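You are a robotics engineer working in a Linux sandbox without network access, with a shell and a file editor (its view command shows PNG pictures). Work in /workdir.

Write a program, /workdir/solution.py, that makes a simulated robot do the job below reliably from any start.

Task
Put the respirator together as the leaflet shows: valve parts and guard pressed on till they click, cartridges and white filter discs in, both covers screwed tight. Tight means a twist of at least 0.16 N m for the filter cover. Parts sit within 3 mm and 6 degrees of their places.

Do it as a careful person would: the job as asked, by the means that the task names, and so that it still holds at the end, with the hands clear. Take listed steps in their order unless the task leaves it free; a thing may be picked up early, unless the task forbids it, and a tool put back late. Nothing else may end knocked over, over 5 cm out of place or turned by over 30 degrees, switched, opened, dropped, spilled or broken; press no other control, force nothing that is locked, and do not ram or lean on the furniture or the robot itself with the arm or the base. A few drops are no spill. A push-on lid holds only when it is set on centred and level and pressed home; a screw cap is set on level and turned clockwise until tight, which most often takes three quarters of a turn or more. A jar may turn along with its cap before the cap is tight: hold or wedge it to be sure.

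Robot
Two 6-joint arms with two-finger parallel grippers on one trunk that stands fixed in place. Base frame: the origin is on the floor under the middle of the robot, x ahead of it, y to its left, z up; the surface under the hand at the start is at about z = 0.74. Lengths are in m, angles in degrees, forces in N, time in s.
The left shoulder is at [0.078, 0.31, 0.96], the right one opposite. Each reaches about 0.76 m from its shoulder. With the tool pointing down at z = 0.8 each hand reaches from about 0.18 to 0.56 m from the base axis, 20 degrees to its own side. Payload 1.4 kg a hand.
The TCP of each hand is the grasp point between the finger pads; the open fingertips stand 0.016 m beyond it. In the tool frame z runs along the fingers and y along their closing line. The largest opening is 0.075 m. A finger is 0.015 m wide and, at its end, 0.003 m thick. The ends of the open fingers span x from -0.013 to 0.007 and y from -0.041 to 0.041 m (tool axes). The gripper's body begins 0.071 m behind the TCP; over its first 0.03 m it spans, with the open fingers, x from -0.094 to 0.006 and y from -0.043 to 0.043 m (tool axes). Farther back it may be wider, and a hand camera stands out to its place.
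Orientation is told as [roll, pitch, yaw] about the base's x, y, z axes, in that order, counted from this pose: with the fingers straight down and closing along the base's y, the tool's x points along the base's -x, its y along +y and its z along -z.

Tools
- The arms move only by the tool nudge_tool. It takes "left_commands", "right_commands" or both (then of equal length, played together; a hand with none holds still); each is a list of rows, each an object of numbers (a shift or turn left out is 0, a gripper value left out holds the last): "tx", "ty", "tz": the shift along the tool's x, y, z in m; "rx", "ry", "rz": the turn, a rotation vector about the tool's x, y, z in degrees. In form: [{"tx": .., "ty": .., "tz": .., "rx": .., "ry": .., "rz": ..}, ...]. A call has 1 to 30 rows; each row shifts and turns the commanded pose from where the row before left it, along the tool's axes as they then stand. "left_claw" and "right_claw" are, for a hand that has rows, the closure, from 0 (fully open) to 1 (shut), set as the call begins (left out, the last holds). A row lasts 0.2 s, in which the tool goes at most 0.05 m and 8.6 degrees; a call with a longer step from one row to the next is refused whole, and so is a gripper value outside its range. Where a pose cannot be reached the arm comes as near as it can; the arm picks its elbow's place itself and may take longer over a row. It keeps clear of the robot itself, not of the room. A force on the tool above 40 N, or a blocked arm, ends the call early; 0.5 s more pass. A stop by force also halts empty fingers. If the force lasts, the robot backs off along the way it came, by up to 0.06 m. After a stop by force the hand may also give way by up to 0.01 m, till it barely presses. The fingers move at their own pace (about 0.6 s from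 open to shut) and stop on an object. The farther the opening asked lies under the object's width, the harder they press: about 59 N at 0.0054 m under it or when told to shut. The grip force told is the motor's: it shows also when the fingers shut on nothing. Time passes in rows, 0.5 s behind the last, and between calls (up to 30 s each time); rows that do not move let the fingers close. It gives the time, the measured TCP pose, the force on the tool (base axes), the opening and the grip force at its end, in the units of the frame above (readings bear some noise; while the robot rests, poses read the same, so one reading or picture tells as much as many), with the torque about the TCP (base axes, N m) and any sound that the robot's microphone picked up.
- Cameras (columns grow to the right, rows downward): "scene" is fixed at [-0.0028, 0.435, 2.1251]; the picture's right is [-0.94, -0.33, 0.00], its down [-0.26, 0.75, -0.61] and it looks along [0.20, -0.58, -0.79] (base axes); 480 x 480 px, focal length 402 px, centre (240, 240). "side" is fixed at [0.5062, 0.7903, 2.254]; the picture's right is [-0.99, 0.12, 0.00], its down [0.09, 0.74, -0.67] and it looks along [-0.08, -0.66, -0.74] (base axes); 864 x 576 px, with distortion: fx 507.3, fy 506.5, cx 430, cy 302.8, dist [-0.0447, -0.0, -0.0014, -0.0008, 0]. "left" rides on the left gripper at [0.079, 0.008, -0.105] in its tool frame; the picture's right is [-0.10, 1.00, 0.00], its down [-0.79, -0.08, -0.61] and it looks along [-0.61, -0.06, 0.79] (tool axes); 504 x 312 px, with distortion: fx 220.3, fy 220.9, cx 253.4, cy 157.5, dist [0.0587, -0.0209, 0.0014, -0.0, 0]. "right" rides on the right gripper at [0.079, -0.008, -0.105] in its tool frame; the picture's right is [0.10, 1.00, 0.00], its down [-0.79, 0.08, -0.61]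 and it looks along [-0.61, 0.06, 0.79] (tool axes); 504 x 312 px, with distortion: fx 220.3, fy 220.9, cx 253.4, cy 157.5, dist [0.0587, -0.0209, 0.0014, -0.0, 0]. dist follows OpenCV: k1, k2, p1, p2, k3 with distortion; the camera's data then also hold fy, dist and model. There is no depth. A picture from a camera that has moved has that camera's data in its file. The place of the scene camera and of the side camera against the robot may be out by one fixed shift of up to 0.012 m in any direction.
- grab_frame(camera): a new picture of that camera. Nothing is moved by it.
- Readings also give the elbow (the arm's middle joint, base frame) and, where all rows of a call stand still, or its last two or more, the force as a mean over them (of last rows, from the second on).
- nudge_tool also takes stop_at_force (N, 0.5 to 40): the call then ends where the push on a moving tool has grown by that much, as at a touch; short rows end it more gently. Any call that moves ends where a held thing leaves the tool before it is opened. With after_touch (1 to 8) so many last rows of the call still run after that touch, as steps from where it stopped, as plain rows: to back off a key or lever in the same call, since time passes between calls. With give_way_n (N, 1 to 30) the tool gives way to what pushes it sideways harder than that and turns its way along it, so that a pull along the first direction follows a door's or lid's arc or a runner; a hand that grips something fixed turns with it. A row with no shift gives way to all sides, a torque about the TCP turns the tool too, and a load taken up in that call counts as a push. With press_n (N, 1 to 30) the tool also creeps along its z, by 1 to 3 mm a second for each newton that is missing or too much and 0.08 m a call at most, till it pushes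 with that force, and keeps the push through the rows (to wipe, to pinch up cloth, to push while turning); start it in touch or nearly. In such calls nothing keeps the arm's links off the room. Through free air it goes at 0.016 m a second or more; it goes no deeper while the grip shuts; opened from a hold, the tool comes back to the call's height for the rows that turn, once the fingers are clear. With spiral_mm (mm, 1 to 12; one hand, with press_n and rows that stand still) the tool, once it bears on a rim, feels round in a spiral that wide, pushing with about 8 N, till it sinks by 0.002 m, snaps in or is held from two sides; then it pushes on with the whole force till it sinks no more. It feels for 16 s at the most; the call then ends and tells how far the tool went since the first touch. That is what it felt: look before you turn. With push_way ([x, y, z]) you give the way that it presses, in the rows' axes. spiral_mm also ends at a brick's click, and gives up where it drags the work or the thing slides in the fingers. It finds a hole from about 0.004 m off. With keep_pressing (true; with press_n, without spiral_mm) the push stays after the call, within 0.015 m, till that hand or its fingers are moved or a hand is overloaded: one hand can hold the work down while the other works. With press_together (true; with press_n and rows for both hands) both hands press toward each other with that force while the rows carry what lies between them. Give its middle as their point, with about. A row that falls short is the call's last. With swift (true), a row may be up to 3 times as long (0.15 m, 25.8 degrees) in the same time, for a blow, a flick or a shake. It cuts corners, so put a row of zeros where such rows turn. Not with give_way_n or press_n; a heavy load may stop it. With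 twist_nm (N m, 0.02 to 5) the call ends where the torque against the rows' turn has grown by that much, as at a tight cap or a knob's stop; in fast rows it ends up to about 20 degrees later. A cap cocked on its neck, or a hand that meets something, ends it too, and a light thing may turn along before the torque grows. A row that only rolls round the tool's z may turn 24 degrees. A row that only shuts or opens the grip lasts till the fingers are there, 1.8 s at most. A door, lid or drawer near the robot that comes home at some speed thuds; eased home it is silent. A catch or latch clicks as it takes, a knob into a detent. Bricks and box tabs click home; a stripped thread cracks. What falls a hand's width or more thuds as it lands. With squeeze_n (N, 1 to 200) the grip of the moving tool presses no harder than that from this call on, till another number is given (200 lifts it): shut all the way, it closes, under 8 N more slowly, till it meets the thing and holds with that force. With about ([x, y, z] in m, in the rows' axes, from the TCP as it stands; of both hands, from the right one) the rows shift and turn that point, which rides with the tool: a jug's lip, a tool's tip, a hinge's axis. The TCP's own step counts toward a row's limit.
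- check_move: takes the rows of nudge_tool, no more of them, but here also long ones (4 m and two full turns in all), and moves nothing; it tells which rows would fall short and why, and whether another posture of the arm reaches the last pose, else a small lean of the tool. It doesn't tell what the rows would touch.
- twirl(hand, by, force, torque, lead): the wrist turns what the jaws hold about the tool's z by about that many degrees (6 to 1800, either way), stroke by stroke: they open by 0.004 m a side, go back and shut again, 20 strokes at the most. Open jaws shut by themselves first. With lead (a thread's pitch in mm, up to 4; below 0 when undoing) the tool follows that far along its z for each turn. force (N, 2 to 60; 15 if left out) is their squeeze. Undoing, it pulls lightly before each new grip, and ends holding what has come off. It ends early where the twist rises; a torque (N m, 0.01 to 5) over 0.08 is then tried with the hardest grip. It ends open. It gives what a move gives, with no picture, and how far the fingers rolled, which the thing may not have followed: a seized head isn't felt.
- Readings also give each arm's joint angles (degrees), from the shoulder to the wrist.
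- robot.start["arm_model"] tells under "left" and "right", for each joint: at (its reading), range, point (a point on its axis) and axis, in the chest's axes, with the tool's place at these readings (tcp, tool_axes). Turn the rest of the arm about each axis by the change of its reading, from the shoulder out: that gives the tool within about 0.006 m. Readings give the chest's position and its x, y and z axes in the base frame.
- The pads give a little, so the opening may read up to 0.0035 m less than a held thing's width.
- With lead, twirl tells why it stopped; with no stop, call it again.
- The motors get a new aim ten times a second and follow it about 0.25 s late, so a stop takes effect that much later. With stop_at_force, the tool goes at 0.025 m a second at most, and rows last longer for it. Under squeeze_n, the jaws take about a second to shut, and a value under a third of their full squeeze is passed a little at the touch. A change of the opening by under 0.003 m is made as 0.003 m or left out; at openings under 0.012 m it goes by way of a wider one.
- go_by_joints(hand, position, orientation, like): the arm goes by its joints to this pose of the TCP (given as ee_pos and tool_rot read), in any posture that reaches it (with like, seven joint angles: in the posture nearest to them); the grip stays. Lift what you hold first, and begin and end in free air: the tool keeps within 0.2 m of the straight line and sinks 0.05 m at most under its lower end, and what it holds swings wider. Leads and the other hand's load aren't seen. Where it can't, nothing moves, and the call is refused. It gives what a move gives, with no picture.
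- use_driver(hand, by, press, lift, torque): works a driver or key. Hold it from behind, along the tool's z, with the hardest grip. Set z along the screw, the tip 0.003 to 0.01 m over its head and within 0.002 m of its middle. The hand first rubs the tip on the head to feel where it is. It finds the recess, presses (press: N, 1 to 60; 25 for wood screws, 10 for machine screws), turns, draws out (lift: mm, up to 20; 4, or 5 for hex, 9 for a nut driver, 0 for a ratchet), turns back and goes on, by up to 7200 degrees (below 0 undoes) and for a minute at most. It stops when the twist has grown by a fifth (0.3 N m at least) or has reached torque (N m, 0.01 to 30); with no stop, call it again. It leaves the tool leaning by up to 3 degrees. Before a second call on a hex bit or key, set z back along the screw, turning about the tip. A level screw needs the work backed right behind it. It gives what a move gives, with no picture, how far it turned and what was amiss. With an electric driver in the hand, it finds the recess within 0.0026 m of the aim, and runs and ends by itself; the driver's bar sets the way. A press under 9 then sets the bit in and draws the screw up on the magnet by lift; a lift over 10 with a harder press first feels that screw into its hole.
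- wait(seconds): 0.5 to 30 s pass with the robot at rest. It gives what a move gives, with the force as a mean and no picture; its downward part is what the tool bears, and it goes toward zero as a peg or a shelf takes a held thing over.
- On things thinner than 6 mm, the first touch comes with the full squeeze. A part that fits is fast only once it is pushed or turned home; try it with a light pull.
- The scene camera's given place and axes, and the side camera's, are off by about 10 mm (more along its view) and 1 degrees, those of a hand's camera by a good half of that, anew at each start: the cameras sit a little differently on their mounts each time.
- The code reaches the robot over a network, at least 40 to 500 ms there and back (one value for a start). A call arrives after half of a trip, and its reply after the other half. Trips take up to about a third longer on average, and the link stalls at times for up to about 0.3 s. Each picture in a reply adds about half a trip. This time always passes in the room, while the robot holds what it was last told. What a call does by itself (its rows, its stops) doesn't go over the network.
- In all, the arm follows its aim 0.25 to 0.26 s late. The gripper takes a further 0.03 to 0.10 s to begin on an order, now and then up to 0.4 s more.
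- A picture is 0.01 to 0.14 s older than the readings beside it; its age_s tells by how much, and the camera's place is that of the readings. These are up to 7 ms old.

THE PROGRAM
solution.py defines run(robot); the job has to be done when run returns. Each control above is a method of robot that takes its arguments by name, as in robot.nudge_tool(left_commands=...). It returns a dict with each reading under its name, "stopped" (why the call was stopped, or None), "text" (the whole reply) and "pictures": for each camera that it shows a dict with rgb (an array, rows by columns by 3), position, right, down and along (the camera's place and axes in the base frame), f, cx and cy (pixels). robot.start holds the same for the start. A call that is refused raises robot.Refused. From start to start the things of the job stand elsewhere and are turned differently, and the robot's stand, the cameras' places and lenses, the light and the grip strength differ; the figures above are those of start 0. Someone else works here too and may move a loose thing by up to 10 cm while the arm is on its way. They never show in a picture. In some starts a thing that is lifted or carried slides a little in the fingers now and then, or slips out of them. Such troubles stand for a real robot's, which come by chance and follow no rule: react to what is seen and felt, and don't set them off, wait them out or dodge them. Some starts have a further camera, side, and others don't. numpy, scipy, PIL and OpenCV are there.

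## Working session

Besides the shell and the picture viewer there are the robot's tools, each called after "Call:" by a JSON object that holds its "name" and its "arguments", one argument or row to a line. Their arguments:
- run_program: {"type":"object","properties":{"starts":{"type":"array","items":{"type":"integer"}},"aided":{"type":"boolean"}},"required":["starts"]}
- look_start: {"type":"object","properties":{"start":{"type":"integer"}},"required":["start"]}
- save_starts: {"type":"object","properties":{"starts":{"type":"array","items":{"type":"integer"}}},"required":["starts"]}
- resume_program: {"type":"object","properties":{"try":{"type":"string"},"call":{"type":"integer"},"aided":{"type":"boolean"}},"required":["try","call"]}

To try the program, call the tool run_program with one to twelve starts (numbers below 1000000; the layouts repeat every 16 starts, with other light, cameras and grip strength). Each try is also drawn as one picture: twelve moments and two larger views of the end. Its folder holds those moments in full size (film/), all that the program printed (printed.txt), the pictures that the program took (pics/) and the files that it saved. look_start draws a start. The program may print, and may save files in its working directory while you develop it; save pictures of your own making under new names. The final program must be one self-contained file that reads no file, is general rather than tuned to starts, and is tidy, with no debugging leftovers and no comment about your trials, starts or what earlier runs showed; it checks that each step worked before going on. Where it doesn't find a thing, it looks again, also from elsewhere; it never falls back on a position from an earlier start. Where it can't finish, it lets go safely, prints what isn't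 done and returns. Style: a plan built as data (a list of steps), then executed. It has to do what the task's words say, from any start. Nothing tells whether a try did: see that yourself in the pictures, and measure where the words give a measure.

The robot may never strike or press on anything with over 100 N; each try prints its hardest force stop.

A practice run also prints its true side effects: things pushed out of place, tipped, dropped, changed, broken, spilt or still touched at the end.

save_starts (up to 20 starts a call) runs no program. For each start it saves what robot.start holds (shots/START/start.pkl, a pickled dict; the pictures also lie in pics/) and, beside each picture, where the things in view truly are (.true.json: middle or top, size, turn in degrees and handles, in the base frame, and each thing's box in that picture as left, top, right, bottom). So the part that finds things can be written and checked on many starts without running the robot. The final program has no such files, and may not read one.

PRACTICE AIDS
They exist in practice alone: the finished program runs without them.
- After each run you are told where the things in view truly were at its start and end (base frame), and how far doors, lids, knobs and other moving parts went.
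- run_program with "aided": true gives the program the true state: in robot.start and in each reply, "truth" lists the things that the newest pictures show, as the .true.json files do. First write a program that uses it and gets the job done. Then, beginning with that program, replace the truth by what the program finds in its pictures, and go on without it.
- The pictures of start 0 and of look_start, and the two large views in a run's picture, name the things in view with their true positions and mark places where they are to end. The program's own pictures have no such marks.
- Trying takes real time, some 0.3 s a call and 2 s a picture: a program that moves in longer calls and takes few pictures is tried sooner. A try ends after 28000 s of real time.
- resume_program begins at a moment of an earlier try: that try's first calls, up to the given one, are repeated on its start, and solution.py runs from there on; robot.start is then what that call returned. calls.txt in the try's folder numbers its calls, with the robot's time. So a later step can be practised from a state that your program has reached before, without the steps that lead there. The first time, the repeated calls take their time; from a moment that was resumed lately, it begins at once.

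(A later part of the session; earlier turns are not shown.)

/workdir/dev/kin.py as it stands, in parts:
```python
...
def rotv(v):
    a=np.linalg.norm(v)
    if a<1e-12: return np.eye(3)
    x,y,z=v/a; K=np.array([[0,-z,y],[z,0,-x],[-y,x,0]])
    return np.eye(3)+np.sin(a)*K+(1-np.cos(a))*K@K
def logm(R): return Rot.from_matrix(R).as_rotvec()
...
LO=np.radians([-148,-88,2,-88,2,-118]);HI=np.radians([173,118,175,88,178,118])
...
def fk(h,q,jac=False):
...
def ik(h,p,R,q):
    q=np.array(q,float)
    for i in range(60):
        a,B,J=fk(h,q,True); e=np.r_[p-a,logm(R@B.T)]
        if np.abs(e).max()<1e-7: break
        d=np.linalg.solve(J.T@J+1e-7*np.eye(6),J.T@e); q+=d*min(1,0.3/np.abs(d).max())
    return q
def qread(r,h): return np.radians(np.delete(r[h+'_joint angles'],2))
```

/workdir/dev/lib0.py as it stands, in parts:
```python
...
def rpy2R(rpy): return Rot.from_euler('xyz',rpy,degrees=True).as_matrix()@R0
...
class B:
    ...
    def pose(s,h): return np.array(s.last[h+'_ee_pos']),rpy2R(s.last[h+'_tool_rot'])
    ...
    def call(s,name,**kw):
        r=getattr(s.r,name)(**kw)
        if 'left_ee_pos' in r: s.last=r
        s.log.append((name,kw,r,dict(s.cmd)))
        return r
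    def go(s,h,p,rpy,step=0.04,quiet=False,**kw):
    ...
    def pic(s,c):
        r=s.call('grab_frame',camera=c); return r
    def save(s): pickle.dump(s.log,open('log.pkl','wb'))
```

Call:
{"name": "run_program", "arguments": {
  "starts": [1,4]
}}

```text
start 1: the program ran to its end; ended at 136 s after 64 calls; force stops 0; side effects: none; picture: runs/005_start1/film.png
truly, at the start (base frame, m): respirator facepiece middle [0.472, -0.148, 0.787], turned -88.0 degrees; filter cartridge middle [0.262, -0.056, 0.759], turned 175.0 degrees; white filter disc middle [0.364, 0.114, 0.758], turned -88.0 degrees; filter cartridge middle [0.265, -0.252, 0.759], turned 141.0 degrees; white filter disc middle [0.383, -0.416, 0.758], turned -88.0 degrees; valve seat middle [0.337, -0.051, 0.76], turned -16.0 degrees; orange valve disc middle [0.323, -0.153, 0.754], turned -88.0 degrees; valve guard middle [0.346, -0.217, 0.765], turned 89.0 degrees; blue valve disc middle [0.574, -0.023, 0.752], turned 136.0 degrees; filter cover middle [0.5, 0.193, 0.763], turned 21.0 degrees; blue valve disc middle [0.277, -0.356, 0.753], turned -142.0 degrees; filter cover middle [0.592, -0.428, 0.763], turned -96.0 degrees; respirator board middle [0.423, -0.15, 0.748], turned -88.0 degrees; respirator leaflet middle [0.707, -0.15, 0.873], turned -90.0 degrees
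truly, at the end (base frame, m): respirator facepiece middle [0.472, -0.148, 0.787], turned -88.0 degrees; filter cartridge middle [0.262, -0.056, 0.759], turned 175.0 degrees; white filter disc middle [0.364, 0.114, 0.758], turned -88.0 degrees; filter cartridge middle [0.265, -0.252, 0.759], turned 141.0 degrees; white filter disc middle [0.383, -0.416, 0.758], turned -88.0 degrees; valve seat middle [0.337, -0.051, 0.76], turned -16.0 degrees; orange valve disc middle [0.323, -0.153, 0.754], turned -88.0 degrees; valve guard middle [0.346, -0.217, 0.765], turned 89.0 degrees; blue valve disc middle [0.574, -0.023, 0.752], turned 136.0 degrees; filter cover middle [0.5, 0.193, 0.763], turned 21.0 degrees; blue valve disc middle [0.277, -0.356, 0.753], turned -142.0 degrees; filter cover middle [0.592, -0.428, 0.763], turned -96.0 degrees; respirator board middle [0.423, -0.15, 0.748], turned -88.0 degrees; respirator leaflet middle [0.707, -0.15, 0.873], turned -90.0 degrees
time: 1.2
left_ee_pos: [0.2645, 0.0668, 0.9876]
left_tool_rot: [-0.8, 0.0, -0.1]
left_ft_force: [0.6, 1.0, 0.0]
left_torque: [0.0, 0.01, -0.04]
left_gripper_width: 0.0751
left_grip_force: 0.0
left_joint angles: [42.9, 14.6, 0.0, 86.3, 78.6, 89.4, 42.8]
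left_elbow: [0.123, 0.2411, 1.215]
right_ee_pos: [0.3611, -0.2005, 0.9244]
right_tool_rot: [0.4, -0.6, 0.1]
right_ft_force: [0.3, -0.5, 2.0]
right_torque: [0.01, 0.06, 0.03]
right_gripper_width: 0.0751
right_grip_force: 0.0
right_joint angles: [16.0, 19.4, 0.0, 94.3, 65.6, 89.7, 15.9]
right_elbow: [0.164, -0.2702, 1.2089]
chest position: [-0.0001, 0.0001, 0.9599]
chest axes: [[1.0, 0.0, 0.0], [0.0, 1.0, 0.0], [0.0, 0.0, 1.0]]

start 4: the program ran to its end; ended at 110 s after 64 calls; force stops 0; side effects: none; picture: runs/005_start4/film.png
truly, at the start (base frame, m): respirator facepiece middle [0.522, 0.011, 0.787], turned -90.0 degrees; filter cartridge middle [0.532, 0.142, 0.761], turned 20.0 degrees; white filter disc middle [0.424, 0.276, 0.758], turned -90.0 degrees; filter cartridge middle [0.303, -0.173, 0.758], turned -52.0 degrees; white filter disc middle [0.423, -0.254, 0.758], turned -90.0 degrees; valve seat middle [0.379, 0.086, 0.761], turned -90.0 degrees; orange valve disc middle [0.374, 0.034, 0.754], turned -114.0 degrees; valve guard middle [0.402, -0.052, 0.765], turned -147.0 degrees; blue valve disc middle [0.43, 0.129, 0.754], turned 93.0 degrees; filter cover middle [0.551, 0.318, 0.765], turned 161.0 degrees; blue valve disc middle [0.33, -0.265, 0.754], turned -170.0 degrees; filter cover middle [0.532, -0.132, 0.765], turned 65.0 degrees; respirator board middle [0.474, 0.011, 0.748], turned -90.0 degrees
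truly, at the end (base frame, m): respirator facepiece middle [0.522, 0.011, 0.787], turned -90.0 degrees; filter cartridge middle [0.532, 0.142, 0.761], turned 20.0 degrees; white filter disc middle [0.424, 0.276, 0.758], turned -90.0 degrees; filter cartridge middle [0.303, -0.173, 0.758], turned -52.0 degrees; white filter disc middle [0.423, -0.254, 0.758], turned -90.0 degrees; valve seat middle [0.379, 0.086, 0.761], turned -90.0 degrees; orange valve disc middle [0.374, 0.034, 0.754], turned -114.0 degrees; valve guard middle [0.402, -0.052, 0.765], turned -147.0 degrees; blue valve disc middle [0.43, 0.129, 0.754], turned 93.0 degrees; filter cover middle [0.551, 0.318, 0.765], turned 161.0 degrees; blue valve disc middle [0.33, -0.265, 0.754], turned -170.0 degrees; filter cover middle [0.532, -0.132, 0.765], turned 65.0 degrees; respirator board middle [0.474, 0.011, 0.748], turned -90.0 degrees; respirator leaflet middle [0.759, 0.023, 0.873], turned -92.0 degrees
time: 1.0
left_ee_pos: [0.2869, 0.1697, 1.0078]
left_tool_rot: [-0.6, -0.1, 0.0]
left_ft_force: [-0.5, 0.3, -1.1]
left_torque: [0.03, -0.02, 0.0]
left_gripper_width: 0.075
left_grip_force: 0.1
left_joint angles: [25.4, 6.1, 0.0, 91.8, 81.7, 89.5, 25.4]
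left_elbow: [0.1039, 0.279, 1.222]
right_ee_pos: [0.3615, -0.1974, 0.9252]
right_tool_rot: [0.3, -0.7, -0.1]
right_ft_force: [3.3, 1.8, 2.5]
right_torque: [0.03, 0.03, -0.08]
right_gripper_width: 0.075
right_grip_force: 0.2
right_joint angles: [16.5, 19.7, 0.0, 93.8, 65.8, 89.9, 16.6]
right_elbow: [0.164, -0.2691, 1.2089]
chest position: [-0.0001, -0.0001, 0.9602]
chest axes: [[1.0, 0.0, 0.0], [0.0, 1.0, 0.0], [0.0, 0.0, 1.0]]
```

```bash
cd /workdir; ls runs
```

```text
002_start1
003_start1
004_start1
005_start1
005_start4
```

```bash
cd /workdir; cat > dev/an1.py <<'E'
import sys,pickle; sys.path.insert(0,'dev')
from kin import *; from lib0 import *
np.set_printoptions(precision=2,suppress=True,linewidth=200)
for run,hs in (('005_start1',('right',)),('005_start4',('left',))):
  L=pickle.load(open(f'runs/{run}/log.pkl','rb'))
  for h in hs:
    print(run,h); q0=None
    for n,kw,r,c in L[3:]:
        qr=ik(h,np.array(r[h+'_ee_pos']),rpy2R(r[h+'_tool_rot']),qread(r,h))
        qc=ik(h,*c[h],qr); p,R,J=fk(h,qr,True)
        if q0 is None: q0=qc
        tau=J.T@np.r_[r.get(h+'_mean force',r[h+'_ft_force']),r[h+'_torque']]
        print(np.degrees(qc-q0)[[0]],np.degrees(qr-qc),tau,np.degrees(qread(r,h)-qr), n[:4])
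E
python3 dev/an1.py
```

```text
005_start1 right
[0.] [-0.2  -0.62 -0.23  0.16 -0.22 -0.3 ] [-0.17 -0.32 -0.17  0.15  0.04 -0.01] [-0.01  0.06 -0.07  0.1  -0.08 -0.01] nudg
[0.25] [-0.27 -0.62 -0.02  0.11 -0.48 -0.57] [-0.18  0.11  0.8   0.65  0.08 -0.09] [ 0.01  0.01 -0.03 -0.01  0.03  0.01] nudg
[0.5] [-0.31 -0.75  0.18 -0.12 -0.44 -0.61] [-0.14 -0.04  0.47  0.45  0.06 -0.12] [ 0.1  -0.01  0.02 -0.02  0.04  0.  ] nudg
[0.75] [-0.4  -1.02  0.47 -0.4  -0.38 -0.3 ] [-0.1   0.07  0.67  0.55  0.03 -0.11] [ 0.04  0.01 -0.02  0.    0.03  0.04] nudg
[1.] [-0.55 -0.8   0.7  -0.56 -0.58 -0.44] [-0.17  0.27  1.11  0.83  0.08 -0.12] [-0.06  0.04  0.    0.02 -0.02 -0.06] nudg
[1.25] [-0.44 -0.76  0.79 -0.64 -0.51 -0.44] [-0.11  0.32  1.04  0.72  0.1  -0.13] [-0.02 -0.05  0.06 -0.05 -0.04 -0.02] nudg
[1.5] [-0.42 -0.88  0.91 -0.7  -0.5  -0.51] [-0.14  0.43  1.17  0.74  0.09 -0.09] [ 0.01  0.02 -0.01  0.06  0.    0.  ] nudg
[1.75] [-0.43 -0.8   1.05 -0.85 -0.43 -0.53] [-0.24  0.55  1.6   1.05  0.12 -0.1 ] [-0.03 -0.01 -0.1   0.06 -0.02 -0.03] nudg
[2.] [-0.46 -0.63  0.81 -0.63 -0.39 -0.76] [-0.18  0.49  1.51  0.97  0.12 -0.12] [ 0.05 -0.13  0.09 -0.01 -0.01  0.05] nudg
[2.25] [-0.33 -0.58  0.42 -0.24 -0.43 -0.62] [-0.18  0.61  1.81  1.22  0.11 -0.14] [-0.03 -0.03 -0.07  0.05 -0.02 -0.04] nudg
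[2.5] [-0.41 -0.51  0.27 -0.08 -0.38 -0.3 ] [-0.13  0.55  1.72  1.16  0.1  -0.15] [-0.   -0.05  0.03  0.04 -0.02 -0.01] nudg
[2.75] [-0.49 -0.45  0.34 -0.17 -0.42 -0.38] [-0.14  0.43  1.5   1.02  0.03 -0.13] [ 0.03  0.04  0.01 -0.02  0.07  0.03] nudg
[3.] [-0.73 -0.69  0.58 -0.42 -0.67 -0.62] [-0.1   0.41  1.38  0.94  0.03 -0.11] [ 0.02  0.03  0.02 -0.02  0.07  0.01] nudg
[2.75] [-0.47 -0.42  0.28 -0.14 -0.42 -0.36] [-0.11  0.55  1.41  0.89  0.09 -0.13] [ 0.01  0.01  0.07 -0.05  0.07  0.  ] nudg
[2.5] [-0.27 -0.24  0.13 -0.04 -0.23 -0.06] [ 0.05 -0.16 -0.29 -0.14 -0.05  0.04] [ 0.06  0.08 -0.03 -0.    0.03 -0.05] nudg
[2.25] [-0.02  0.01 -0.12  0.21  0.02  0.19] [-0.12 -0.24 -0.25 -0.04  0.03  0.01] [ 0.06  0.08 -0.03 -0.    0.03 -0.05] nudg
[2.] [ 0.12  0.22 -0.2   0.1   0.24  0.43] [-0.02 -0.35 -0.97 -0.61 -0.01  0.07] [-0.03  0.02 -0.1   0.05 -0.04 -0.04] nudg
[1.75] [ 0.27  0.54 -0.53  0.46  0.46  0.58] [ 0.09 -0.31 -0.93 -0.6  -0.04  0.09] [-0.03 -0.05  0.08 -0.05 -0.01 -0.04] nudg
[1.5] [ 0.39  0.72 -0.14  0.12  0.41  0.3 ] [ 0.22 -0.41 -1.46 -1.03 -0.13  0.14] [-0.    0.02  0.04 -0.06 -0.01 -0.01] nudg
[1.25] [ 0.23  0.93 -0.28  0.28  0.36  0.13] [ 0.26 -0.14 -1.04 -0.86 -0.13  0.12] [0.01 0.06 0.03 0.03 0.09 0.01] nudg
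[1.] [ 0.41  0.98 -0.41  0.34  0.39  0.41] [ 0.21 -0.3  -1.24 -0.92 -0.13  0.12] [-0.02 -0.04  0.01  0.02  0.01 -0.02] nudg
[0.75] [ 0.31  0.79 -0.32  0.37  0.33  0.3 ] [ 0.27 -0.14 -0.96 -0.79 -0.13  0.12] [ 0.04  0.01 -0.03 -0.06  0.02  0.04] nudg
[0.5] [ 0.54  0.93 -0.44  0.51  0.61  0.54] [ 0.16 -0.17 -0.98 -0.78 -0.06  0.1 ] [-0.05  0.11 -0.16  0.05 -0.01  0.05] nudg
[0.25] [ 0.27  0.54 -0.07  0.02  0.47  0.37] [ 0.12 -0.31 -1.23 -0.87 -0.06  0.11] [ 0.07  0.05 -0.08  0.09  0.08  0.07] nudg
[-0.] [ 0.19  0.83 -0.34  0.28  0.5   0.39] [ 0.15 -0.3  -1.29 -0.91 -0.11  0.12] [-0.    0.01  0.04 -0.02  0.   -0.  ] nudg
[-0.25] [ 0.27  1.05 -0.59  0.56  0.75  0.47] [ 0.08 -0.09 -1.09 -0.94 -0.02  0.09] [-0.03  0.04  0.04 -0.05 -0.   -0.02] nudg
[-0.5] [ 0.2   0.97 -0.52  0.5   0.26  0.5 ] [ 0.21 -0.42 -1.48 -1.05 -0.12  0.09] [-0.01 -0.03 -0.08  0.06  0.04 -0.01] nudg
[-0.75] [ 0.47  1.   -0.59  0.51  0.6   0.37] [ 0.14 -0.17 -0.94 -0.72 -0.06  0.14] [-0.03 -0.01 -0.06 -0.   -0.05 -0.03] nudg
[-1.] [ 0.45  0.7  -0.39  0.21  0.41  0.35] [ 0.17 -0.33 -1.58 -1.19 -0.1   0.17] [ 0.04  0.04 -0.01 -0.05  0.09  0.04] nudg
[-1.25] [ 0.3   0.89 -0.57  0.38  0.36  0.3 ] [ 0.24 -0.07 -0.82 -0.68 -0.12  0.11] [-0.06  0.   -0.08  0.13 -0.01  0.04] nudg
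[-1.5] [ 0.36  0.83 -0.66  0.46  0.6   0.46] [ 0.13 -0.34 -1.44 -1.06 -0.1   0.08] [ 0.03  0.01  0.06 -0.01  0.    0.03] nudg
[-1.75] [ 0.31  0.92 -0.62  0.61  0.53  0.51] [ 0.13 -0.18 -0.82 -0.6  -0.07  0.1 ] [-0.06  0.07 -0.03 -0.    0.02 -0.07] nudg
[-2.] [ 0.27  0.75 -0.3   0.09  0.42  0.57] [ 0.1  -0.38 -1.63 -1.22 -0.11  0.15] [ 0.02 -0.01 -0.   -0.03  0.08  0.02] nudg
[-2.25] [ 0.39  0.77 -0.37  0.33  0.36  0.3 ] [ 0.11 -0.09 -0.66 -0.54 -0.04  0.1 ] [-0.05  0.02  0.02 -0.02 -0.01  0.05] nudg
[-2.5] [ 0.42  0.76 -0.47  0.39  0.59  0.43] [ 0.14 -0.39 -1.56 -1.13 -0.1   0.15] [-0.03 -0.02  0.08 -0.03  0.01 -0.03] nudg
[-2.75] [ 0.31  0.94 -0.62  0.54  0.54  0.41] [ 0.18 -0.24 -1.08 -0.76 -0.11  0.12] [ 0.03  0.05 -0.03  0.07  0.01  0.03] nudg
[-3.] [ 0.44  0.86 -0.43  0.47  0.73  0.55] [ 0.14  0.07 -0.58 -0.59 -0.06  0.07] [-0.05 -0.01 -0.07 -0.01  0.07 -0.06] nudg
[-2.75] [ 0.21  0.59 -0.16  0.22  0.48  0.32] [ 0.03 -0.16 -0.97 -0.76 -0.02  0.1 ] [ 0.03  0.    0.01 -0.01 -0.03  0.02] nudg
[-2.5] [-0.02  0.34  0.09 -0.03  0.24  0.08] [-0.    0.23  0.18  0.02 -0.01  0.07] [ 0.01 -0.   -0.09 -0.01  0.06  0.01] nudg
[-2.25] [-0.07  0.13  0.28 -0.14  0.06 -0.16] [-0.07  0.26  0.48  0.21  0.07 -0.03] [ 0.01 -0.04 -0.03 -0.05 -0.01  0.  ] nudg
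[-2.] [-0.32 -0.1   0.48 -0.36 -0.19 -0.41] [ 0.01  0.33  0.5   0.16  0.02 -0.04] [ 0.01 -0.06  0.02 -0.08 -0.01  0.01] nudg
[-1.75] [-0.34 -0.38  0.72 -0.34 -0.29 -0.54] [-0.14  0.56  1.56  0.97  0.13 -0.11] [-0.01 -0.03  0.03  0.04 -0.06 -0.02] nudg
[-1.5] [-0.48 -0.62  0.93 -0.56 -0.54 -0.67] [-0.19  0.58  1.31  0.71  0.16 -0.13] [-0.03 -0.04  0.07  0.02 -0.06 -0.04] nudg
[-1.25] [-0.23 -0.46  0.11  0.12 -0.43 -0.13] [-0.11  0.43  1.35  0.9   0.1  -0.12] [ 0.07 -0.04  0.04 -0.01  0.08 -0.03] nudg
[-1.] [-0.48 -0.78  0.44 -0.23 -0.65 -0.37] [-0.09  0.02  0.49  0.45  0.02 -0.06] [ 0.07  0.03 -0.04 -0.01  0.05 -0.04] nudg
[-0.75] [-0.39 -0.78  0.63 -0.36 -0.46 -0.29] [-0.21  0.17  0.62  0.4   0.11 -0.07] [ 0.03 -0.03 -0.08  0.07 -0.09 -0.07] nudg
[-0.5] [-0.24 -0.85  0.78 -0.4  -0.37 -0.24] [-0.19  0.32  1.24  0.87  0.09 -0.13] [-0.07 -0.01  0.02 -0.05 -0.03 -0.07] nudg
[-0.25] [ 0.   -0.79  0.75 -0.38 -0.29 -0.2 ] [-0.17  0.49  1.52  1.    0.08 -0.06] [-0.06 -0.02 -0.   -0.01 -0.06  0.04] nudg
[0.] [-0.28 -0.76  0.85 -0.67 -0.57 -0.48] [-0.18  0.34  1.27  0.92  0.09 -0.11] [-0.03 -0.1   0.05  0.02 -0.03  0.07] nudg
[0.] [-0.23 -0.78  0.83 -0.73 -0.54 -0.43] [-0.09  0.26  1.02  0.71  0.09 -0.1 ] [ 0.02  0.02 -0.03  0.09 -0.06  0.02] wait
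[0.38] [-0.26 -0.1  -0.85 -0.17  0.55 -0.27] [-0.2  -0.45 -0.35  0.04  0.15 -0.09] [ 0.07  0.04  0.03  0.01 -0.04 -0.03] nudg
[0.] [-0.13 -0.44  0.45  0.17 -0.47  0.27] [ 0.17  0.5   1.41  0.91 -0.07 -0.02] [ 0.02 -0.02  0.05 -0.01 -0.03 -0.08] nudg
[3.91] [-0.19 -0.86  0.36  0.77  0.51  0.09] [-0.12  0.4   1.35  1.02  0.13 -0.1 ] [-0.03 -0.04  0.05 -0.01 -0.04 -0.02] nudg
[0.] [ 0.24  0.71 -0.44 -0.   -0.5   0.14] [ 0.14 -0.1  -0.86 -0.75 -0.12  0.1 ] [ 0.05 -0.07  0.04 -0.04  0.1  -0.05] nudg
[-6.98] [0.33 0.62 0.12 0.72 0.38 0.45] [ 0.2   0.68  0.76  0.24 -0.03  0.04] [ 0.04 -0.02  0.02  0.04  0.05 -0.01] nudg
[0.] [-0.35 -0.08 -1.21  0.14 -0.4  -0.36] [-0.12 -0.57 -0.64 -0.18 -0.03 -0.02] [ 0.04  0.02  0.01  0.02  0.   -0.05] nudg
[1.23] [-0.02 -0.42 -0.49 -0.39  0.62 -0.32] [-0.21 -0.25  0.1   0.29  0.15 -0.09] [-0.02  0.04 -0.02  0.05 -0.02  0.06] nudg
[0.] [ 0.37  0.98 -0.39  0.75 -0.4   0.37] [ 0.24  0.24 -0.17 -0.33 -0.19  0.09] [ 0.02  0.06 -0.01  0.01 -0.   -0.08] nudg
[2.71] [-0.09  0.25  0.51  0.52  0.42 -0.06] [-0.21  0.62  1.05  0.54  0.19 -0.09] [-0.03  0.   -0.08  0.1   0.05 -0.01] nudg
[0.] [ 0.18  0.41 -0.08 -0.32 -0.32  0.08] [ 0.07 -0.13 -0.66 -0.58 -0.1   0.06] [ 0.01  0.03  0.08 -0.02  0.02  0.01] nudg
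[-3.03] [ 0.29  0.7   0.36 -0.48 -0.15 -0.  ] [ 0.08  0.27 -0.26 -0.49 -0.08  0.01] [ 0.03 -0.04  0.02  0.02 -0.1   0.03] nudg
[0.] [-0.36  0.1  -0.1   0.38  0.2   0.24] [-0.26 -0.1  -0.43 -0.29  0.13 -0.  ] [-0.05 -0.06  0.   -0.02 -0.   -0.05] nudg
005_start4 left
[0.] [ 0.08 -0.69 -0.26  0.01 -0.35  0.18] [ 0.25 -0.35 -0.36 -0.01 -0.18  0.1 ] [ 0.01  0.03  0.06 -0.05  0.05  0.01] nudg
[0.25] [ 0.13 -0.86  0.03 -0.26 -0.31  0.13] [-0.07 -0.35 -0.16  0.16  0.01 -0.02] [ 0.01  0.06  0.03 -0.03 -0.04 -0.09] nudg
[0.5] [-0.06 -0.61  0.2  -0.2  -0.16 -0.16] [-0.08  0.2   1.11  0.86  0.03 -0.06] [-0.05 -0.05  0.   -0.05 -0.04  0.05] nudg
[0.75] [-0.27 -0.87  0.46 -0.45 -0.41 -0.37] [-0.17  0.06  0.57  0.5   0.08 -0.1 ] [ 0.01 -0.04 -0.01 -0.04 -0.04  0.01] nudg
[1.] [-0.32 -0.76  0.69 -0.46 -0.51 -0.52] [-0.14  0.28  1.13  0.84  0.08 -0.1 ] [0.01 0.01 0.01 0.02 0.01 0.01] nudg
[1.25] [-0.23 -0.87  1.03 -0.8  -0.29 -0.53] [-0.05  0.37  1.08  0.71  0.03 -0.05] [ 0.07  0.06 -0.07  0.1   0.04  0.07] nudg
[1.5] [-0.4  -0.55  0.66 -0.3  -0.34 -0.2 ] [-0.07  0.5   1.69  1.15  0.06 -0.15] [-0.01 -0.01 -0.06  0.05 -0.06 -0.01] nudg
[1.75] [-0.46 -0.77  0.82 -0.48 -0.59 -0.25] [-0.13  0.4   1.38  0.93  0.07 -0.15] [-0.   -0.04  0.03 -0.01 -0.06 -0.  ] nudg
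[2.] [-0.27 -0.82  0.8  -0.53 -0.47 -0.17] [-0.03  0.55  1.56  1.02  0.03 -0.13] [-0.04  0.06  0.   -0.01  0.07 -0.04] nudg
[2.25] [-0.08 -0.7   0.86 -0.61 -0.32 -0.08] [-0.11  0.56  1.73  1.2   0.12 -0.15] [ 0.02 -0.01 -0.01  0.02  0.07  0.02] nudg
[2.5] [-0.07 -0.65  0.55 -0.34 -0.13 -0.16] [-0.17  0.38  1.28  0.9   0.08 -0.13] [-0.04 -0.01  0.05 -0.    0.03  0.05] nudg
[2.75] [-0.26 -0.87  0.78 -0.6  -0.38 -0.35] [-0.12  0.17  0.97  0.76  0.04 -0.11] [ 0.   -0.04 -0.03  0.01  0.03 -0.01] nudg
[3.] [-0.34 -0.45  0.48 -0.27 -0.45 -0.53] [-0.15  0.53  1.57  1.03  0.08 -0.16] [-0.07 -0.11  0.12 -0.07 -0.05  0.02] nudg
[2.75] [-0.13 -0.23  0.1   0.02 -0.26 -0.32] [-0.1   0.4   1.43  0.98  0.06 -0.12] [-0.03  0.03  0.05 -0.01  0.01  0.06] nudg
[2.5] [-0.05 -0.01 -0.07  0.12  0.02 -0.04] [ 0.02  0.14  0.2   0.11 -0.02  0.02] [-0.05  0.05 -0.02  0.04 -0.02 -0.07] nudg
[2.25] [ 0.05  0.16 -0.28  0.12  0.06  0.06] [ 0.09 -0.5  -1.13 -0.67 -0.02  0.07] [ 0.09  0.04 -0.07 -0.01 -0.01  0.08] nudg
[2.] [ 0.28  0.48 -0.22  0.18  0.24  0.39] [ 0.05 -0.38 -1.39 -0.97 -0.04  0.13] [ 0.01 -0.04  0.02 -0.02  0.06  0.  ] nudg
[1.75] [ 0.4   0.71 -0.45  0.42  0.49  0.51] [ 0.25 -0.18 -0.59 -0.38 -0.14  0.06] [ 0.04 -0.02 -0.   -0.01  0.06 -0.07] nudg
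[1.5] [ 0.25  0.94 -0.59  0.54  0.35  0.36] [ 0.23 -0.16 -0.78 -0.59 -0.09  0.11] [ 0.04  0.    0.09 -0.08  0.05  0.04] nudg
[1.25] [ 0.41  0.83 -0.24  0.3   0.47  0.52] [ 0.16 -0.1  -0.68 -0.55 -0.05  0.03] [ 0.03 -0.04 -0.01  0.01 -0.02  0.02] nudg
[1.] [ 0.39  0.73 -0.23  0.25  0.54  0.59] [ 0.11 -0.35 -1.46 -1.06 -0.07  0.13] [ 0.    0.02 -0.07  0.    0.06 -0.  ] nudg
[0.75] [ 0.29  0.87 -0.37  0.35  0.63  0.59] [ 0.19 -0.12 -0.83 -0.66 -0.07  0.07] [-0.05  0.02  0.03  0.06  0.02  0.05] nudg
[0.5] [ 0.11  0.67 -0.28  0.1   0.35  0.01] [ 0.2  -0.41 -1.64 -1.19 -0.14  0.13] [-0.02 -0.03 -0.01 -0.04 -0.05 -0.02] nudg
[0.25] [ 0.3   0.78 -0.47  0.33  0.63  0.2 ] [ 0.21 -0.29 -1.45 -1.13 -0.08  0.08] [ 0.04  0.01  0.02 -0.02 -0.08 -0.06] nudg
[-0.] [ 0.2   0.59 -0.29  0.25  0.46  0.1 ] [ 0.11 -0.24 -1.25 -0.97 -0.03  0.08] [-0.01 -0.04 -0.01  0.    0.04 -0.01] nudg
[-0.25] [ 0.03  0.82 -0.5   0.44  0.21  0.03] [ 0.22 -0.14 -0.7  -0.52 -0.12  0.11] [ 0.01 -0.03  0.05  0.07  0.04  0.01] nudg
[-0.5] [-0.02  0.85 -0.65  0.56  0.32  0.08] [ 0.15 -0.44 -1.57 -1.1  -0.07  0.12] [ 0.01 -0.01  0.05 -0.   -0.02  0.01] nudg
[-0.75] [ 0.12  1.   -0.8   0.53  0.34  0.32] [ 0.07 -0.36 -1.41 -1.01 -0.04  0.12] [ 0.02 -0.01  0.05 -0.03  0.01  0.02] nudg
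[-1.] [ 0.18  0.86 -0.46  0.34  0.45  0.48] [ 0.03 -0.36 -1.59 -1.19 -0.05  0.14] [ 0.01 -0.02  0.06 -0.08 -0.05  0.01] nudg
[-1.25] [ 0.25  0.73 -0.31  0.31  0.46  0.15] [-0.02 -0.13 -1.05 -0.85  0.    0.08] [-0.01 -0.04  0.06  0.   -0.01  0.09] nudg
[-1.5] [ 0.26  0.76 -0.48  0.35  0.59  0.26] [ 0.13 -0.07 -0.75 -0.65 -0.04  0.09] [ 0.04 -0.02  0.08  0.01  0.01  0.03] nudg
[-1.75] [ 0.23  0.71 -0.57  0.38  0.63  0.33] [ 0.18 -0.54 -1.59 -1.05 -0.12  0.13] [0.01 0.08 0.02 0.02 0.02 0.01] nudg
[-2.] [ 0.29  1.03 -0.88  0.72  0.43  0.4 ] [ 0.15 -0.2  -0.94 -0.68 -0.06  0.1 ] [-0.    0.01  0.08 -0.06 -0.03 -0.01] nudg
[-2.25] [ 0.24  1.02 -0.8   0.63  0.44  0.45] [ 0.18 -0.26 -1.01 -0.71 -0.1   0.09] [-0.   -0.03  0.05 -0.13  0.01 -0.01] nudg
[-2.5] [ 0.3   0.92 -0.53  0.45  0.45  0.61] [ 0.16 -0.31 -1.43 -1.08 -0.11  0.12] [-0.01  0.02  0.03  0.    0.05 -0.02] nudg
[-2.75] [ 0.13  0.61 -0.1   0.1   0.29  0.24] [ 0.15 -0.52 -1.84 -1.27 -0.14  0.12] [ 0.01  0.08 -0.04  0.01 -0.04 -0.1 ] nudg
[-3.] [ 0.15  0.83 -0.35  0.23  0.36  0.36] [ 0.13 -0.15 -1.02 -0.78 -0.11  0.11] [-0.06  0.01 -0.05  0.02 -0.06 -0.07] nudg
[-2.75] [ 0.02  0.49 -0.06 -0.06  0.14  0.13] [-0.05 -0.27 -1.3  -0.97 -0.03  0.07] [ 0.02 -0.   -0.09  0.07 -0.09  0.01] nudg
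[-2.5] [-0.09  0.3   0.09  0.14 -0.11 -0.08] [-0.08  0.39  0.54  0.21  0.06 -0.04] [-0.02  0.04  0.01 -0.08  0.01 -0.03] nudg
[-2.25] [-0.31 -0.    0.4  -0.21 -0.34 -0.4 ] [-0.02  0.22  0.27  0.08  0.02 -0.04] [-0.05  0.09 -0.05  0.02 -0.01  0.04] nudg
[-2.] [-0.31 -0.11  0.19  0.2  -0.36 -0.4 ] [-0.25  0.54  1.45  0.92  0.15 -0.07] [ 0.   -0.05  0.11 -0.04 -0.04 -0.  ] nudg
[-1.75] [-0.54 -0.43  0.52 -0.18 -0.68 -0.63] [-0.05  0.43  1.12  0.71  0.07 -0.13] [-0.02  0.02  0.03 -0.01  0.03 -0.03] nudg
[-1.5] [-0.32 -0.28  0.08  0.12 -0.27 -0.52] [-0.17  0.64  1.85  1.22  0.14 -0.13] [ 0.01  0.02  0.02  0.04 -0.03  0.01] nudg
[-1.25] [-0.49 -0.53  0.32 -0.13 -0.51 -0.68] [-0.14  0.26  0.9   0.63  0.11 -0.07] [-0.07  0.02  0.03  0.04 -0.04  0.02] nudg
[-1.] [-0.26 -0.51  0.47 -0.34 -0.3  -0.56] [-0.2   0.51  1.63  1.11  0.14 -0.12] [ 0.05 -0.05  0.03 -0.01 -0.    0.05] nudg
[-0.75] [-0.52 -0.74  0.7  -0.58 -0.55 -0.81] [-0.07  0.52  1.52  0.99  0.07 -0.08] [ 0.06 -0.07  0.06 -0.01 -0.    0.06] nudg
[-0.5] [-0.36 -0.57  0.3   0.   -0.43 -0.36] [-0.18  0.24  0.88  0.6   0.06 -0.07] [ 0.05 -0.09  0.1  -0.04  0.03  0.05] nudg
[-0.25] [-0.12 -0.68  0.39  0.02 -0.12 -0.12] [ 0.01  0.53  1.71  1.18  0.   -0.08] [-0.04 -0.03 -0.03 -0.01 -0.03 -0.04] nudg
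[-0.] [-0.28 -0.95  0.66 -0.27 -0.47 -0.28] [-0.14  0.36  1.09  0.69  0.08 -0.11] [ 0.07 -0.01 -0.06  0.02  0.07  0.07] nudg
[-0.] [-0.21 -0.93  0.58 -0.29 -0.44 -0.31] [-0.09  0.3   1.09  0.72  0.11 -0.11] [ 0.    0.07 -0.08  0.05  0.04  0.1 ] wait
[0.38] [-0.27 -0.45 -0.43  0.02  0.37 -0.28] [-0.26 -0.45 -0.68 -0.31  0.18 -0.07] [-0.02 -0.01  0.01 -0.08 -0.06 -0.02] nudg
[-0.] [-0.04 -0.58  0.57  0.24 -0.28  0.26] [ 0.04  0.41  1.04  0.67 -0.07  0.02] [-0.07 -0.08  0.13 -0.09 -0.02 -0.07] nudg
[3.91] [ 0.11 -0.66  0.67  0.38  0.58  0.29] [-0.07  0.59  1.79  1.29  0.1  -0.05] [-0.03 -0.04  0.04 -0.02 -0.01 -0.02] nudg
[-0.] [ 0.32  1.27 -1.11 -0.02 -0.25  0.22] [ 0.09 -0.51 -1.68 -1.25 -0.12  0.08] [-0.03 -0.03  0.11 -0.02 -0.05 -0.03] nudg
[-6.98] [ 0.46  0.84 -0.08  0.55  0.22  0.48] [ 0.18  0.51  0.37  0.01 -0.03  0.08] [ 0.01  0.06 -0.08  0.    0.02 -0.04] nudg
[-0.] [-0.03  0.37 -0.73  0.08 -0.23  0.07] [-0.15 -0.17 -0.55 -0.39  0.04  0.  ] [ 0.02 -0.03  0.03 -0.02 -0.07  0.02] nudg
[1.23] [-0.36 -0.21 -0.17 -0.16  0.39 -0.39] [-0.14  0.31  1.29  0.92  0.23 -0.11] [-0.08 -0.08  0.06 -0.09  0.01 -0.08] nudg
[-0.] [ 0.08  0.97 -0.54  0.48 -0.47  0.08] [ 0.16 -0.09 -1.07 -0.89 -0.17  0.09] [ 0.01 -0.03 -0.06 -0.02  0.07  0.11] nudg
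[2.71] [-0.12  0.58  0.29  0.61  0.35 -0.29] [-0.26  0.65  1.09  0.54  0.22 -0.07] [ 0.   -0.03  0.04  0.01 -0.08  0.02] nudg
[-0.] [ 0.2   0.73 -0.6  -0.06 -0.44  0.2 ] [ 0.15 -0.39 -1.45 -1.09 -0.2   0.11] [-0.01 -0.09  0.1  -0.09 -0.06 -0.01] nudg
[-3.03] [ 0.35  0.71  0.18 -0.38 -0.34 -0.15] [ 0.17  0.36 -0.   -0.34 -0.1   0.  ] [ 0.07 -0.04 -0.01  0.01 -0.01  0.07] nudg
[-0.] [-0.26  0.1  -0.14  0.19  0.16  0.44] [-0.08 -0.52 -1.29 -0.75  0.02  0.07] [ 0.05  0.04 -0.06  0.06  0.04  0.05] nudg
```

```bash
cd /workdir; cat dev/kin.py dev/lib0.py > solution.py; cat >> solution.py <<'E'
def run(robot):
    b=B(robot)
    np.set_printoptions(precision=2,suppress=True,linewidth=200)
    rng=np.random.default_rng(0)
    h='right'; P=np.array([0.42,-0.15,0.89]); R=rpy2R([0,0,0])
    b.call('go_by_joints',hand=h,position=list(P),orientation=[0,0,0]); b.cmd[h]=(P,R)
    q0=ik(h,P,R,qread(b.last,h))
    def jpath(qs):
        rows=[]
        for q in qs:
            p,R=fk(h,q); rows+=b.rows(*b.cmd[h],p,R,0.05,8.5); b.cmd[h]=(p,R)
        return b.call('nudge_tool',right_commands=rows)
    def rep(tag):
        p,Rr=b.pose(h); q=ik(h,p,Rr,q0)
        print(tag,1000*(p-P),np.degrees(logm(Rr@R.T)),np.degrees(q-q0))
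    D=np.radians([0.5,1.0,0.9,0.8,0.6,0.6])
    for name in ('down_fast','down_slow','dither1','dither2','dither3','dither_cart'):
        for k in range(6):
            jpath([q0+np.radians(rng.normal(size=6)*2)])
            if name.startswith('down'):
                n=3 if name=='down_fast' else 15
                jpath([ik(h,P+[0,0,0.03*(1-i/n)],R,q0) for i in range(n+1)])
            elif name=='dither1':
                jpath([q0+D*2*(1-i/12)*(-1)**i for i in range(13)])
            elif name=='dither2':
                jpath([q0+D*2*(1-i/12)*(-1)**i for i in range(13) for _ in range(2)])
            elif name=='dither3':
                jpath([q0+D*3*(1-i/26)*(-1)**i for i in range(27)])
            else:
                qs=[ik(h,P+0.006*(1-i/24)*np.array([np.cos(i*np.pi/2),np.sin(i*np.pi/2),np.cos(i*np.pi/2+2)]),R,q0) for i in range(25)]
                jpath(qs)
            rep(name)
    b.save()
E
```

```text
(no output)
```

Call:
{"name": "run_program", "arguments": {
  "starts": [1],
  "aided": true
}}

```text
start 1: the program crashed; ended at 140 s after 51 calls; force stops 0; side effects: none; picture: runs/006_start1/film.png
truly, at the start (base frame, m): respirator facepiece middle [0.472, -0.148, 0.787], turned -88.0 degrees; filter cartridge middle [0.262, -0.056, 0.759], turned 175.0 degrees; white filter disc middle [0.364, 0.114, 0.758], turned -88.0 degrees; filter cartridge middle [0.265, -0.252, 0.759], turned 141.0 degrees; white filter disc middle [0.383, -0.416, 0.758], turned -88.0 degrees; valve seat middle [0.337, -0.051, 0.76], turned -16.0 degrees; orange valve disc middle [0.323, -0.153, 0.754], turned -88.0 degrees; valve guard middle [0.346, -0.217, 0.765], turned 89.0 degrees; blue valve disc middle [0.574, -0.023,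 0.752], turned 136.0 degrees; filter cover middle [0.5, 0.193, 0.763], turned 21.0 degrees; blue valve disc middle [0.277, -0.356, 0.753], turned -142.0 degrees; filter cover middle [0.592, -0.428, 0.763], turned -96.0 degrees; respirator board middle [0.423, -0.15, 0.748], turned -88.0 degrees; respirator leaflet middle [0.707, -0.15, 0.873], turned -90.0 degrees
truly, at the end (base frame, m): respirator facepiece middle [0.472, -0.148, 0.787], turned -88.0 degrees; filter cartridge middle [0.262, -0.056, 0.759], turned 175.0 degrees; white filter disc middle [0.364, 0.114, 0.758], turned -88.0 degrees; filter cartridge middle [0.265, -0.252, 0.759], turned 141.0 degrees; white filter disc middle [0.383, -0.416, 0.758], turned -88.0 degrees; valve seat middle [0.337, -0.051, 0.76], turned -16.0 degrees; orange valve disc middle [0.323, -0.153, 0.754], turned -88.0 degrees; valve guard middle [0.346, -0.217, 0.765], turned 89.0 degrees; blue valve disc middle [0.574, -0.023, 0.752], turned 136.0 degrees; filter cover middle [0.5, 0.193, 0.763], turned 21.0 degrees; blue valve disc middle [0.277, -0.356, 0.753], turned -142.0 degrees; filter cover middle [0.592, -0.428, 0.763], turned -96.0 degrees; respirator board middle [0.423, -0.15, 0.748], turned -88.0 degrees; respirator leaflet middle [0.707, -0.15, 0.873], turned -90.0 degrees
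 0.  0.1] [ 0.23  0.12 -0.86  0.6  -0.37  0.13]
down_fast [0.3 1.7 2.3] [0.4 0.  0.1] [ 0.06 -0.01 -0.52  0.38 -0.38 -0.04]
down_fast [ 0.6 -1.9  0.3] [-0.2  0.  -0.5] [-0.24  0.01 -0.08  0.14  0.19  0.26]
down_slow [1.4 0.6 3.7] [ 0.3 -0.1 -0.6] [-0.14 -0.01 -0.85  0.66 -0.24  0.46]
down_slow [1.  0.5 0.8] [-0.3  0.  -0.2] [ 0.1   0.34 -0.74  0.51  0.28  0.31]
down_slow [1.6 1.  3.1] [ 0.  -0.5  0. ] [ 0.12 -0.16 -0.54  0.23  0.17  0.12]
down_slow [ 0.3 -0.9  1. ] [ 0.3  0.2 -0. ] [-0.26  0.05 -0.27  0.31 -0.35 -0.26]
down_slow [ 1.5 -1.2  5.9] [ 0.2 -0.7 -0.1] [-0.21 -0.74 -0.26  0.27  0.05 -0.11]
down_slow [0.6 1.4 3.1] [-0.  -0.2 -0.1] [ 0.16 -0.06 -0.65  0.52  0.07  0.26]
dither1 [ 1.1  0.7 -0.8] [-0.1  0.1 -0.3] [ 0.03  0.46 -0.56  0.23  0.06  0.33]
dither1 [-1.  -0.7  2.2] [-0.1 -0.   0.1] [ 0.   -0.33  0.04  0.33  0.09 -0.1 ]
dither1 [1.1 0.2 2. ] [ 0.1 -0.2  0.1] [-0.03 -0.03 -0.44  0.25 -0.02 -0.13]
dither1 [ 0.8 -0.1  1.2] [-0.1  0.1 -0.2] [-0.05  0.25 -0.68  0.55  0.06  0.15]
dither1 [-0.1 -0.3  0. ] [-0.1  0.2 -0.1] [-0.03  0.18 -0.26  0.3   0.02  0.07]
dither1 [-0.3 -0.2 -0.7] [-0.2  0.3 -0.4] [-0.02  0.28 -0.25  0.32  0.08  0.38]
dither2 [ 1.2 -0.6  0.6] [-0.1 -0.1 -0.3] [-0.11  0.12 -0.35  0.17  0.13  0.19]
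dither2 [-0.1 -1.  -2.4] [-0.4  0.5 -0.2] [-0.06  0.61 -0.37  0.36  0.2   0.14]
dither2 [ 0.9 -0.9  0.5] [-0.1  0.  -0.2] [-0.14  0.13 -0.34  0.24  0.09  0.06]
dither2 [ 0.4 -0.5  3.4] [-0.2  0.1 -0.2] [-0.04  0.09 -0.9   0.98  0.15  0.16]
dither2 [-0.3 -1.8  0.6] [-0.4  0.5 -0.3] [-0.16  0.38 -0.67  0.9   0.2   0.14]
dither2 [0.7 0.4 3. ] [-0.2  0.  -0.4] [ 0.05  0.13 -0.91  0.85  0.19  0.45]
Traceback (most recent call last):
  File "solution.py", line 97, in run
    jpath([q0+D*3*(1-i/26)*(-1)**i for i in range(27)])
    ~~~~~^^^^^^^^^^^^^^^^^^^^^^^^^^^^^^^^^^^^^^^^^^^^^^
  File "solution.py", line 81, in jpath
    return b.call('nudge_tool',right_commands=rows)
           ~~~~~~^^^^^^^^^^^^^^^^^^^^^^^^^^^^^^^^^^
  File "solution.py", line 54, in call
    r=getattr(s.r,name)(**kw)
Refused: the rows must be a list of 1 to 30 entries
```

```bash
cd /workdir; cat runs/006_start1/printed.txt
```

```text
down_fast [2.1 2.1 6.5] [ 0.7 -0.7 -0.2] [-0.01 -0.53 -0.74  0.37 -0.41  0.19]
down_fast [-1.8  3.4  1.8] [0.1 0.1 0.2] [ 0.48 -0.11 -0.21  0.38 -0.13  0.28]
down_fast [-0.3  0.7  1.8] [ 0.3 -0.  -0.1] [-0.02 -0.19 -0.1   0.18 -0.28  0.08]
down_fast [0.4 3.1 2.9] [0.4 0.  0.1] [ 0.23  0.12 -0.86  0.6  -0.37  0.13]
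down_fast [0.3 1.7 2.3] [0.4 0.  0.1] [ 0.06 -0.01 -0.52  0.38 -0.38 -0.04]
down_fast [ 0.6 -1.9  0.3] [-0.2  0.  -0.5] [-0.24  0.01 -0.08  0.14  0.19  0.26]
down_slow [1.4 0.6 3.7] [ 0.3 -0.1 -0.6] [-0.14 -0.01 -0.85  0.66 -0.24  0.46]
down_slow [1.  0.5 0.8] [-0.3  0.  -0.2] [ 0.1   0.34 -0.74  0.51  0.28  0.31]
down_slow [1.6 1.  3.1] [ 0.  -0.5  0. ] [ 0.12 -0.16 -0.54  0.23  0.17  0.12]
down_slow [ 0.3 -0.9  1. ] [ 0.3  0.2 -0. ] [-0.26  0.05 -0.27  0.31 -0.35 -0.26]
down_slow [ 1.5 -1.2  5.9] [ 0.2 -0.7 -0.1] [-0.21 -0.74 -0.26  0.27  0.05 -0.11]
down_slow [0.6 1.4 3.1] [-0.  -0.2 -0.1] [ 0.16 -0.06 -0.65  0.52  0.07  0.26]
dither1 [ 1.1  0.7 -0.8] [-0.1  0.1 -0.3] [ 0.03  0.46 -0.56  0.23  0.06  0.33]
dither1 [-1.  -0.7  2.2] [-0.1 -0.   0.1] [ 0.   -0.33  0.04  0.33  0.09 -0.1 ]
dither1 [1.1 0.2 2. ] [ 0.1 -0.2  0.1] [-0.03 -0.03 -0.44  0.25 -0.02 -0.13]
dither1 [ 0.8 -0.1  1.2] [-0.1  0.1 -0.2] [-0.05  0.25 -0.68  0.55  0.06  0.15]
dither1 [-0.1 -0.3  0. ] [-0.1  0.2 -0.1] [-0.03  0.18 -0.26  0.3   0.02  0.07]
dither1 [-0.3 -0.2 -0.7] [-0.2  0.3 -0.4] [-0.02  0.28 -0.25  0.32  0.08  0.38]
dither2 [ 1.2 -0.6  0.6] [-0.1 -0.1 -0.3] [-0.11  0.12 -0.35  0.17  0.13  0.19]
dither2 [-0.1 -1.  -2.4] [-0.4  0.5 -0.2] [-0.06  0.61 -0.37  0.36  0.2   0.14]
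dither2 [ 0.9 -0.9  0.5] [-0.1  0.  -0.2] [-0.14  0.13 -0.34  0.24  0.09  0.06]
dither2 [ 0.4 -0.5  3.4] [-0.2  0.1 -0.2] [-0.04  0.09 -0.9   0.98  0.15  0.16]
dither2 [-0.3 -1.8  0.6] [-0.4  0.5 -0.3] [-0.16  0.38 -0.67  0.9   0.2   0.14]
dither2 [0.7 0.4 3. ] [-0.2  0.  -0.4] [ 0.05  0.13 -0.91  0.85  0.19  0.45]
Traceback (most recent call last):
  File "solution.py", line 97, in run
    jpath([q0+D*3*(1-i/26)*(-1)**i for i in range(27)])
    ~~~~~^^^^^^^^^^^^^^^^^^^^^^^^^^^^^^^^^^^^^^^^^^^^^^
  File "solution.py", line 81, in jpath
    return b.call('nudge_tool',right_commands=rows)
           ~~~~~~^^^^^^^^^^^^^^^^^^^^^^^^^^^^^^^^^^
  File "solution.py", line 54, in call
    r=getattr(s.r,name)(**kw)
Refused: the rows must be a list of 1 to 30 entries
```

```bash
cd /workdir; cat dev/kin.py dev/lib0.py > solution.py; cat >> solution.py <<'E'
def run(robot):
    b=B(robot)
    rng=np.random.default_rng(1)
    T={t['name']:np.array(t['centre']) for t in robot.start['truth']}
    F=T['respirator facepiece']
    def ok(h,p0,Ra,p1,Rb):
        q=qread(b.last,h); rv=logm(Ra.T@Rb)
        for s in np.linspace(0,1,12):
            p=p0+(p1-p0)*s; R=Ra@rotv(rv*s); q=ik(h,p,R,q)
            if np.linalg.norm(fk(h,q)[0]-p)>1e-4 or (q<LO+0.05).any() or (q>HI-0.05).any() or q[2]<0.4: return False
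        return True
    for h,o,s in (('right','left',-1),('left','right',1)):
        b.go(o,[0.22,-s*0.45,1.0],[0,0,0])
        n=0
        while n<22:
            yaw=rng.uniform(-90,90)-s*25; 
            R=Rot.from_euler('xy',[rng.uniform(-20,20),rng.uniform(-20,15)],degrees=True).as_matrix()@rpy2R([0,0,yaw])
            aim=np.array([F[0]-0.06,F[1],0.76])+np.r_[rng.uniform(-0.05,0.05),rng.uniform(-0.08,0.08),0]
            p=aim-R@(np.array([0.079,0,-0.105])+rng.uniform(0.2,0.36)*np.array([-0.33,0,0.94]))
            if p[2]<0.875 or p[0]>F[0]+0.03 or p[0]<0.25 or s*p[1]<-0.2: continue
            if not ok(h,*b.cmd[h],p,R): continue
            b.go(h,p,R,quiet=True); b.pic(h); n+=1
        b.go(h,[0.3,s*0.3,0.99],[0,0,0])
    b.save()
E
```

```text
(no output)
```

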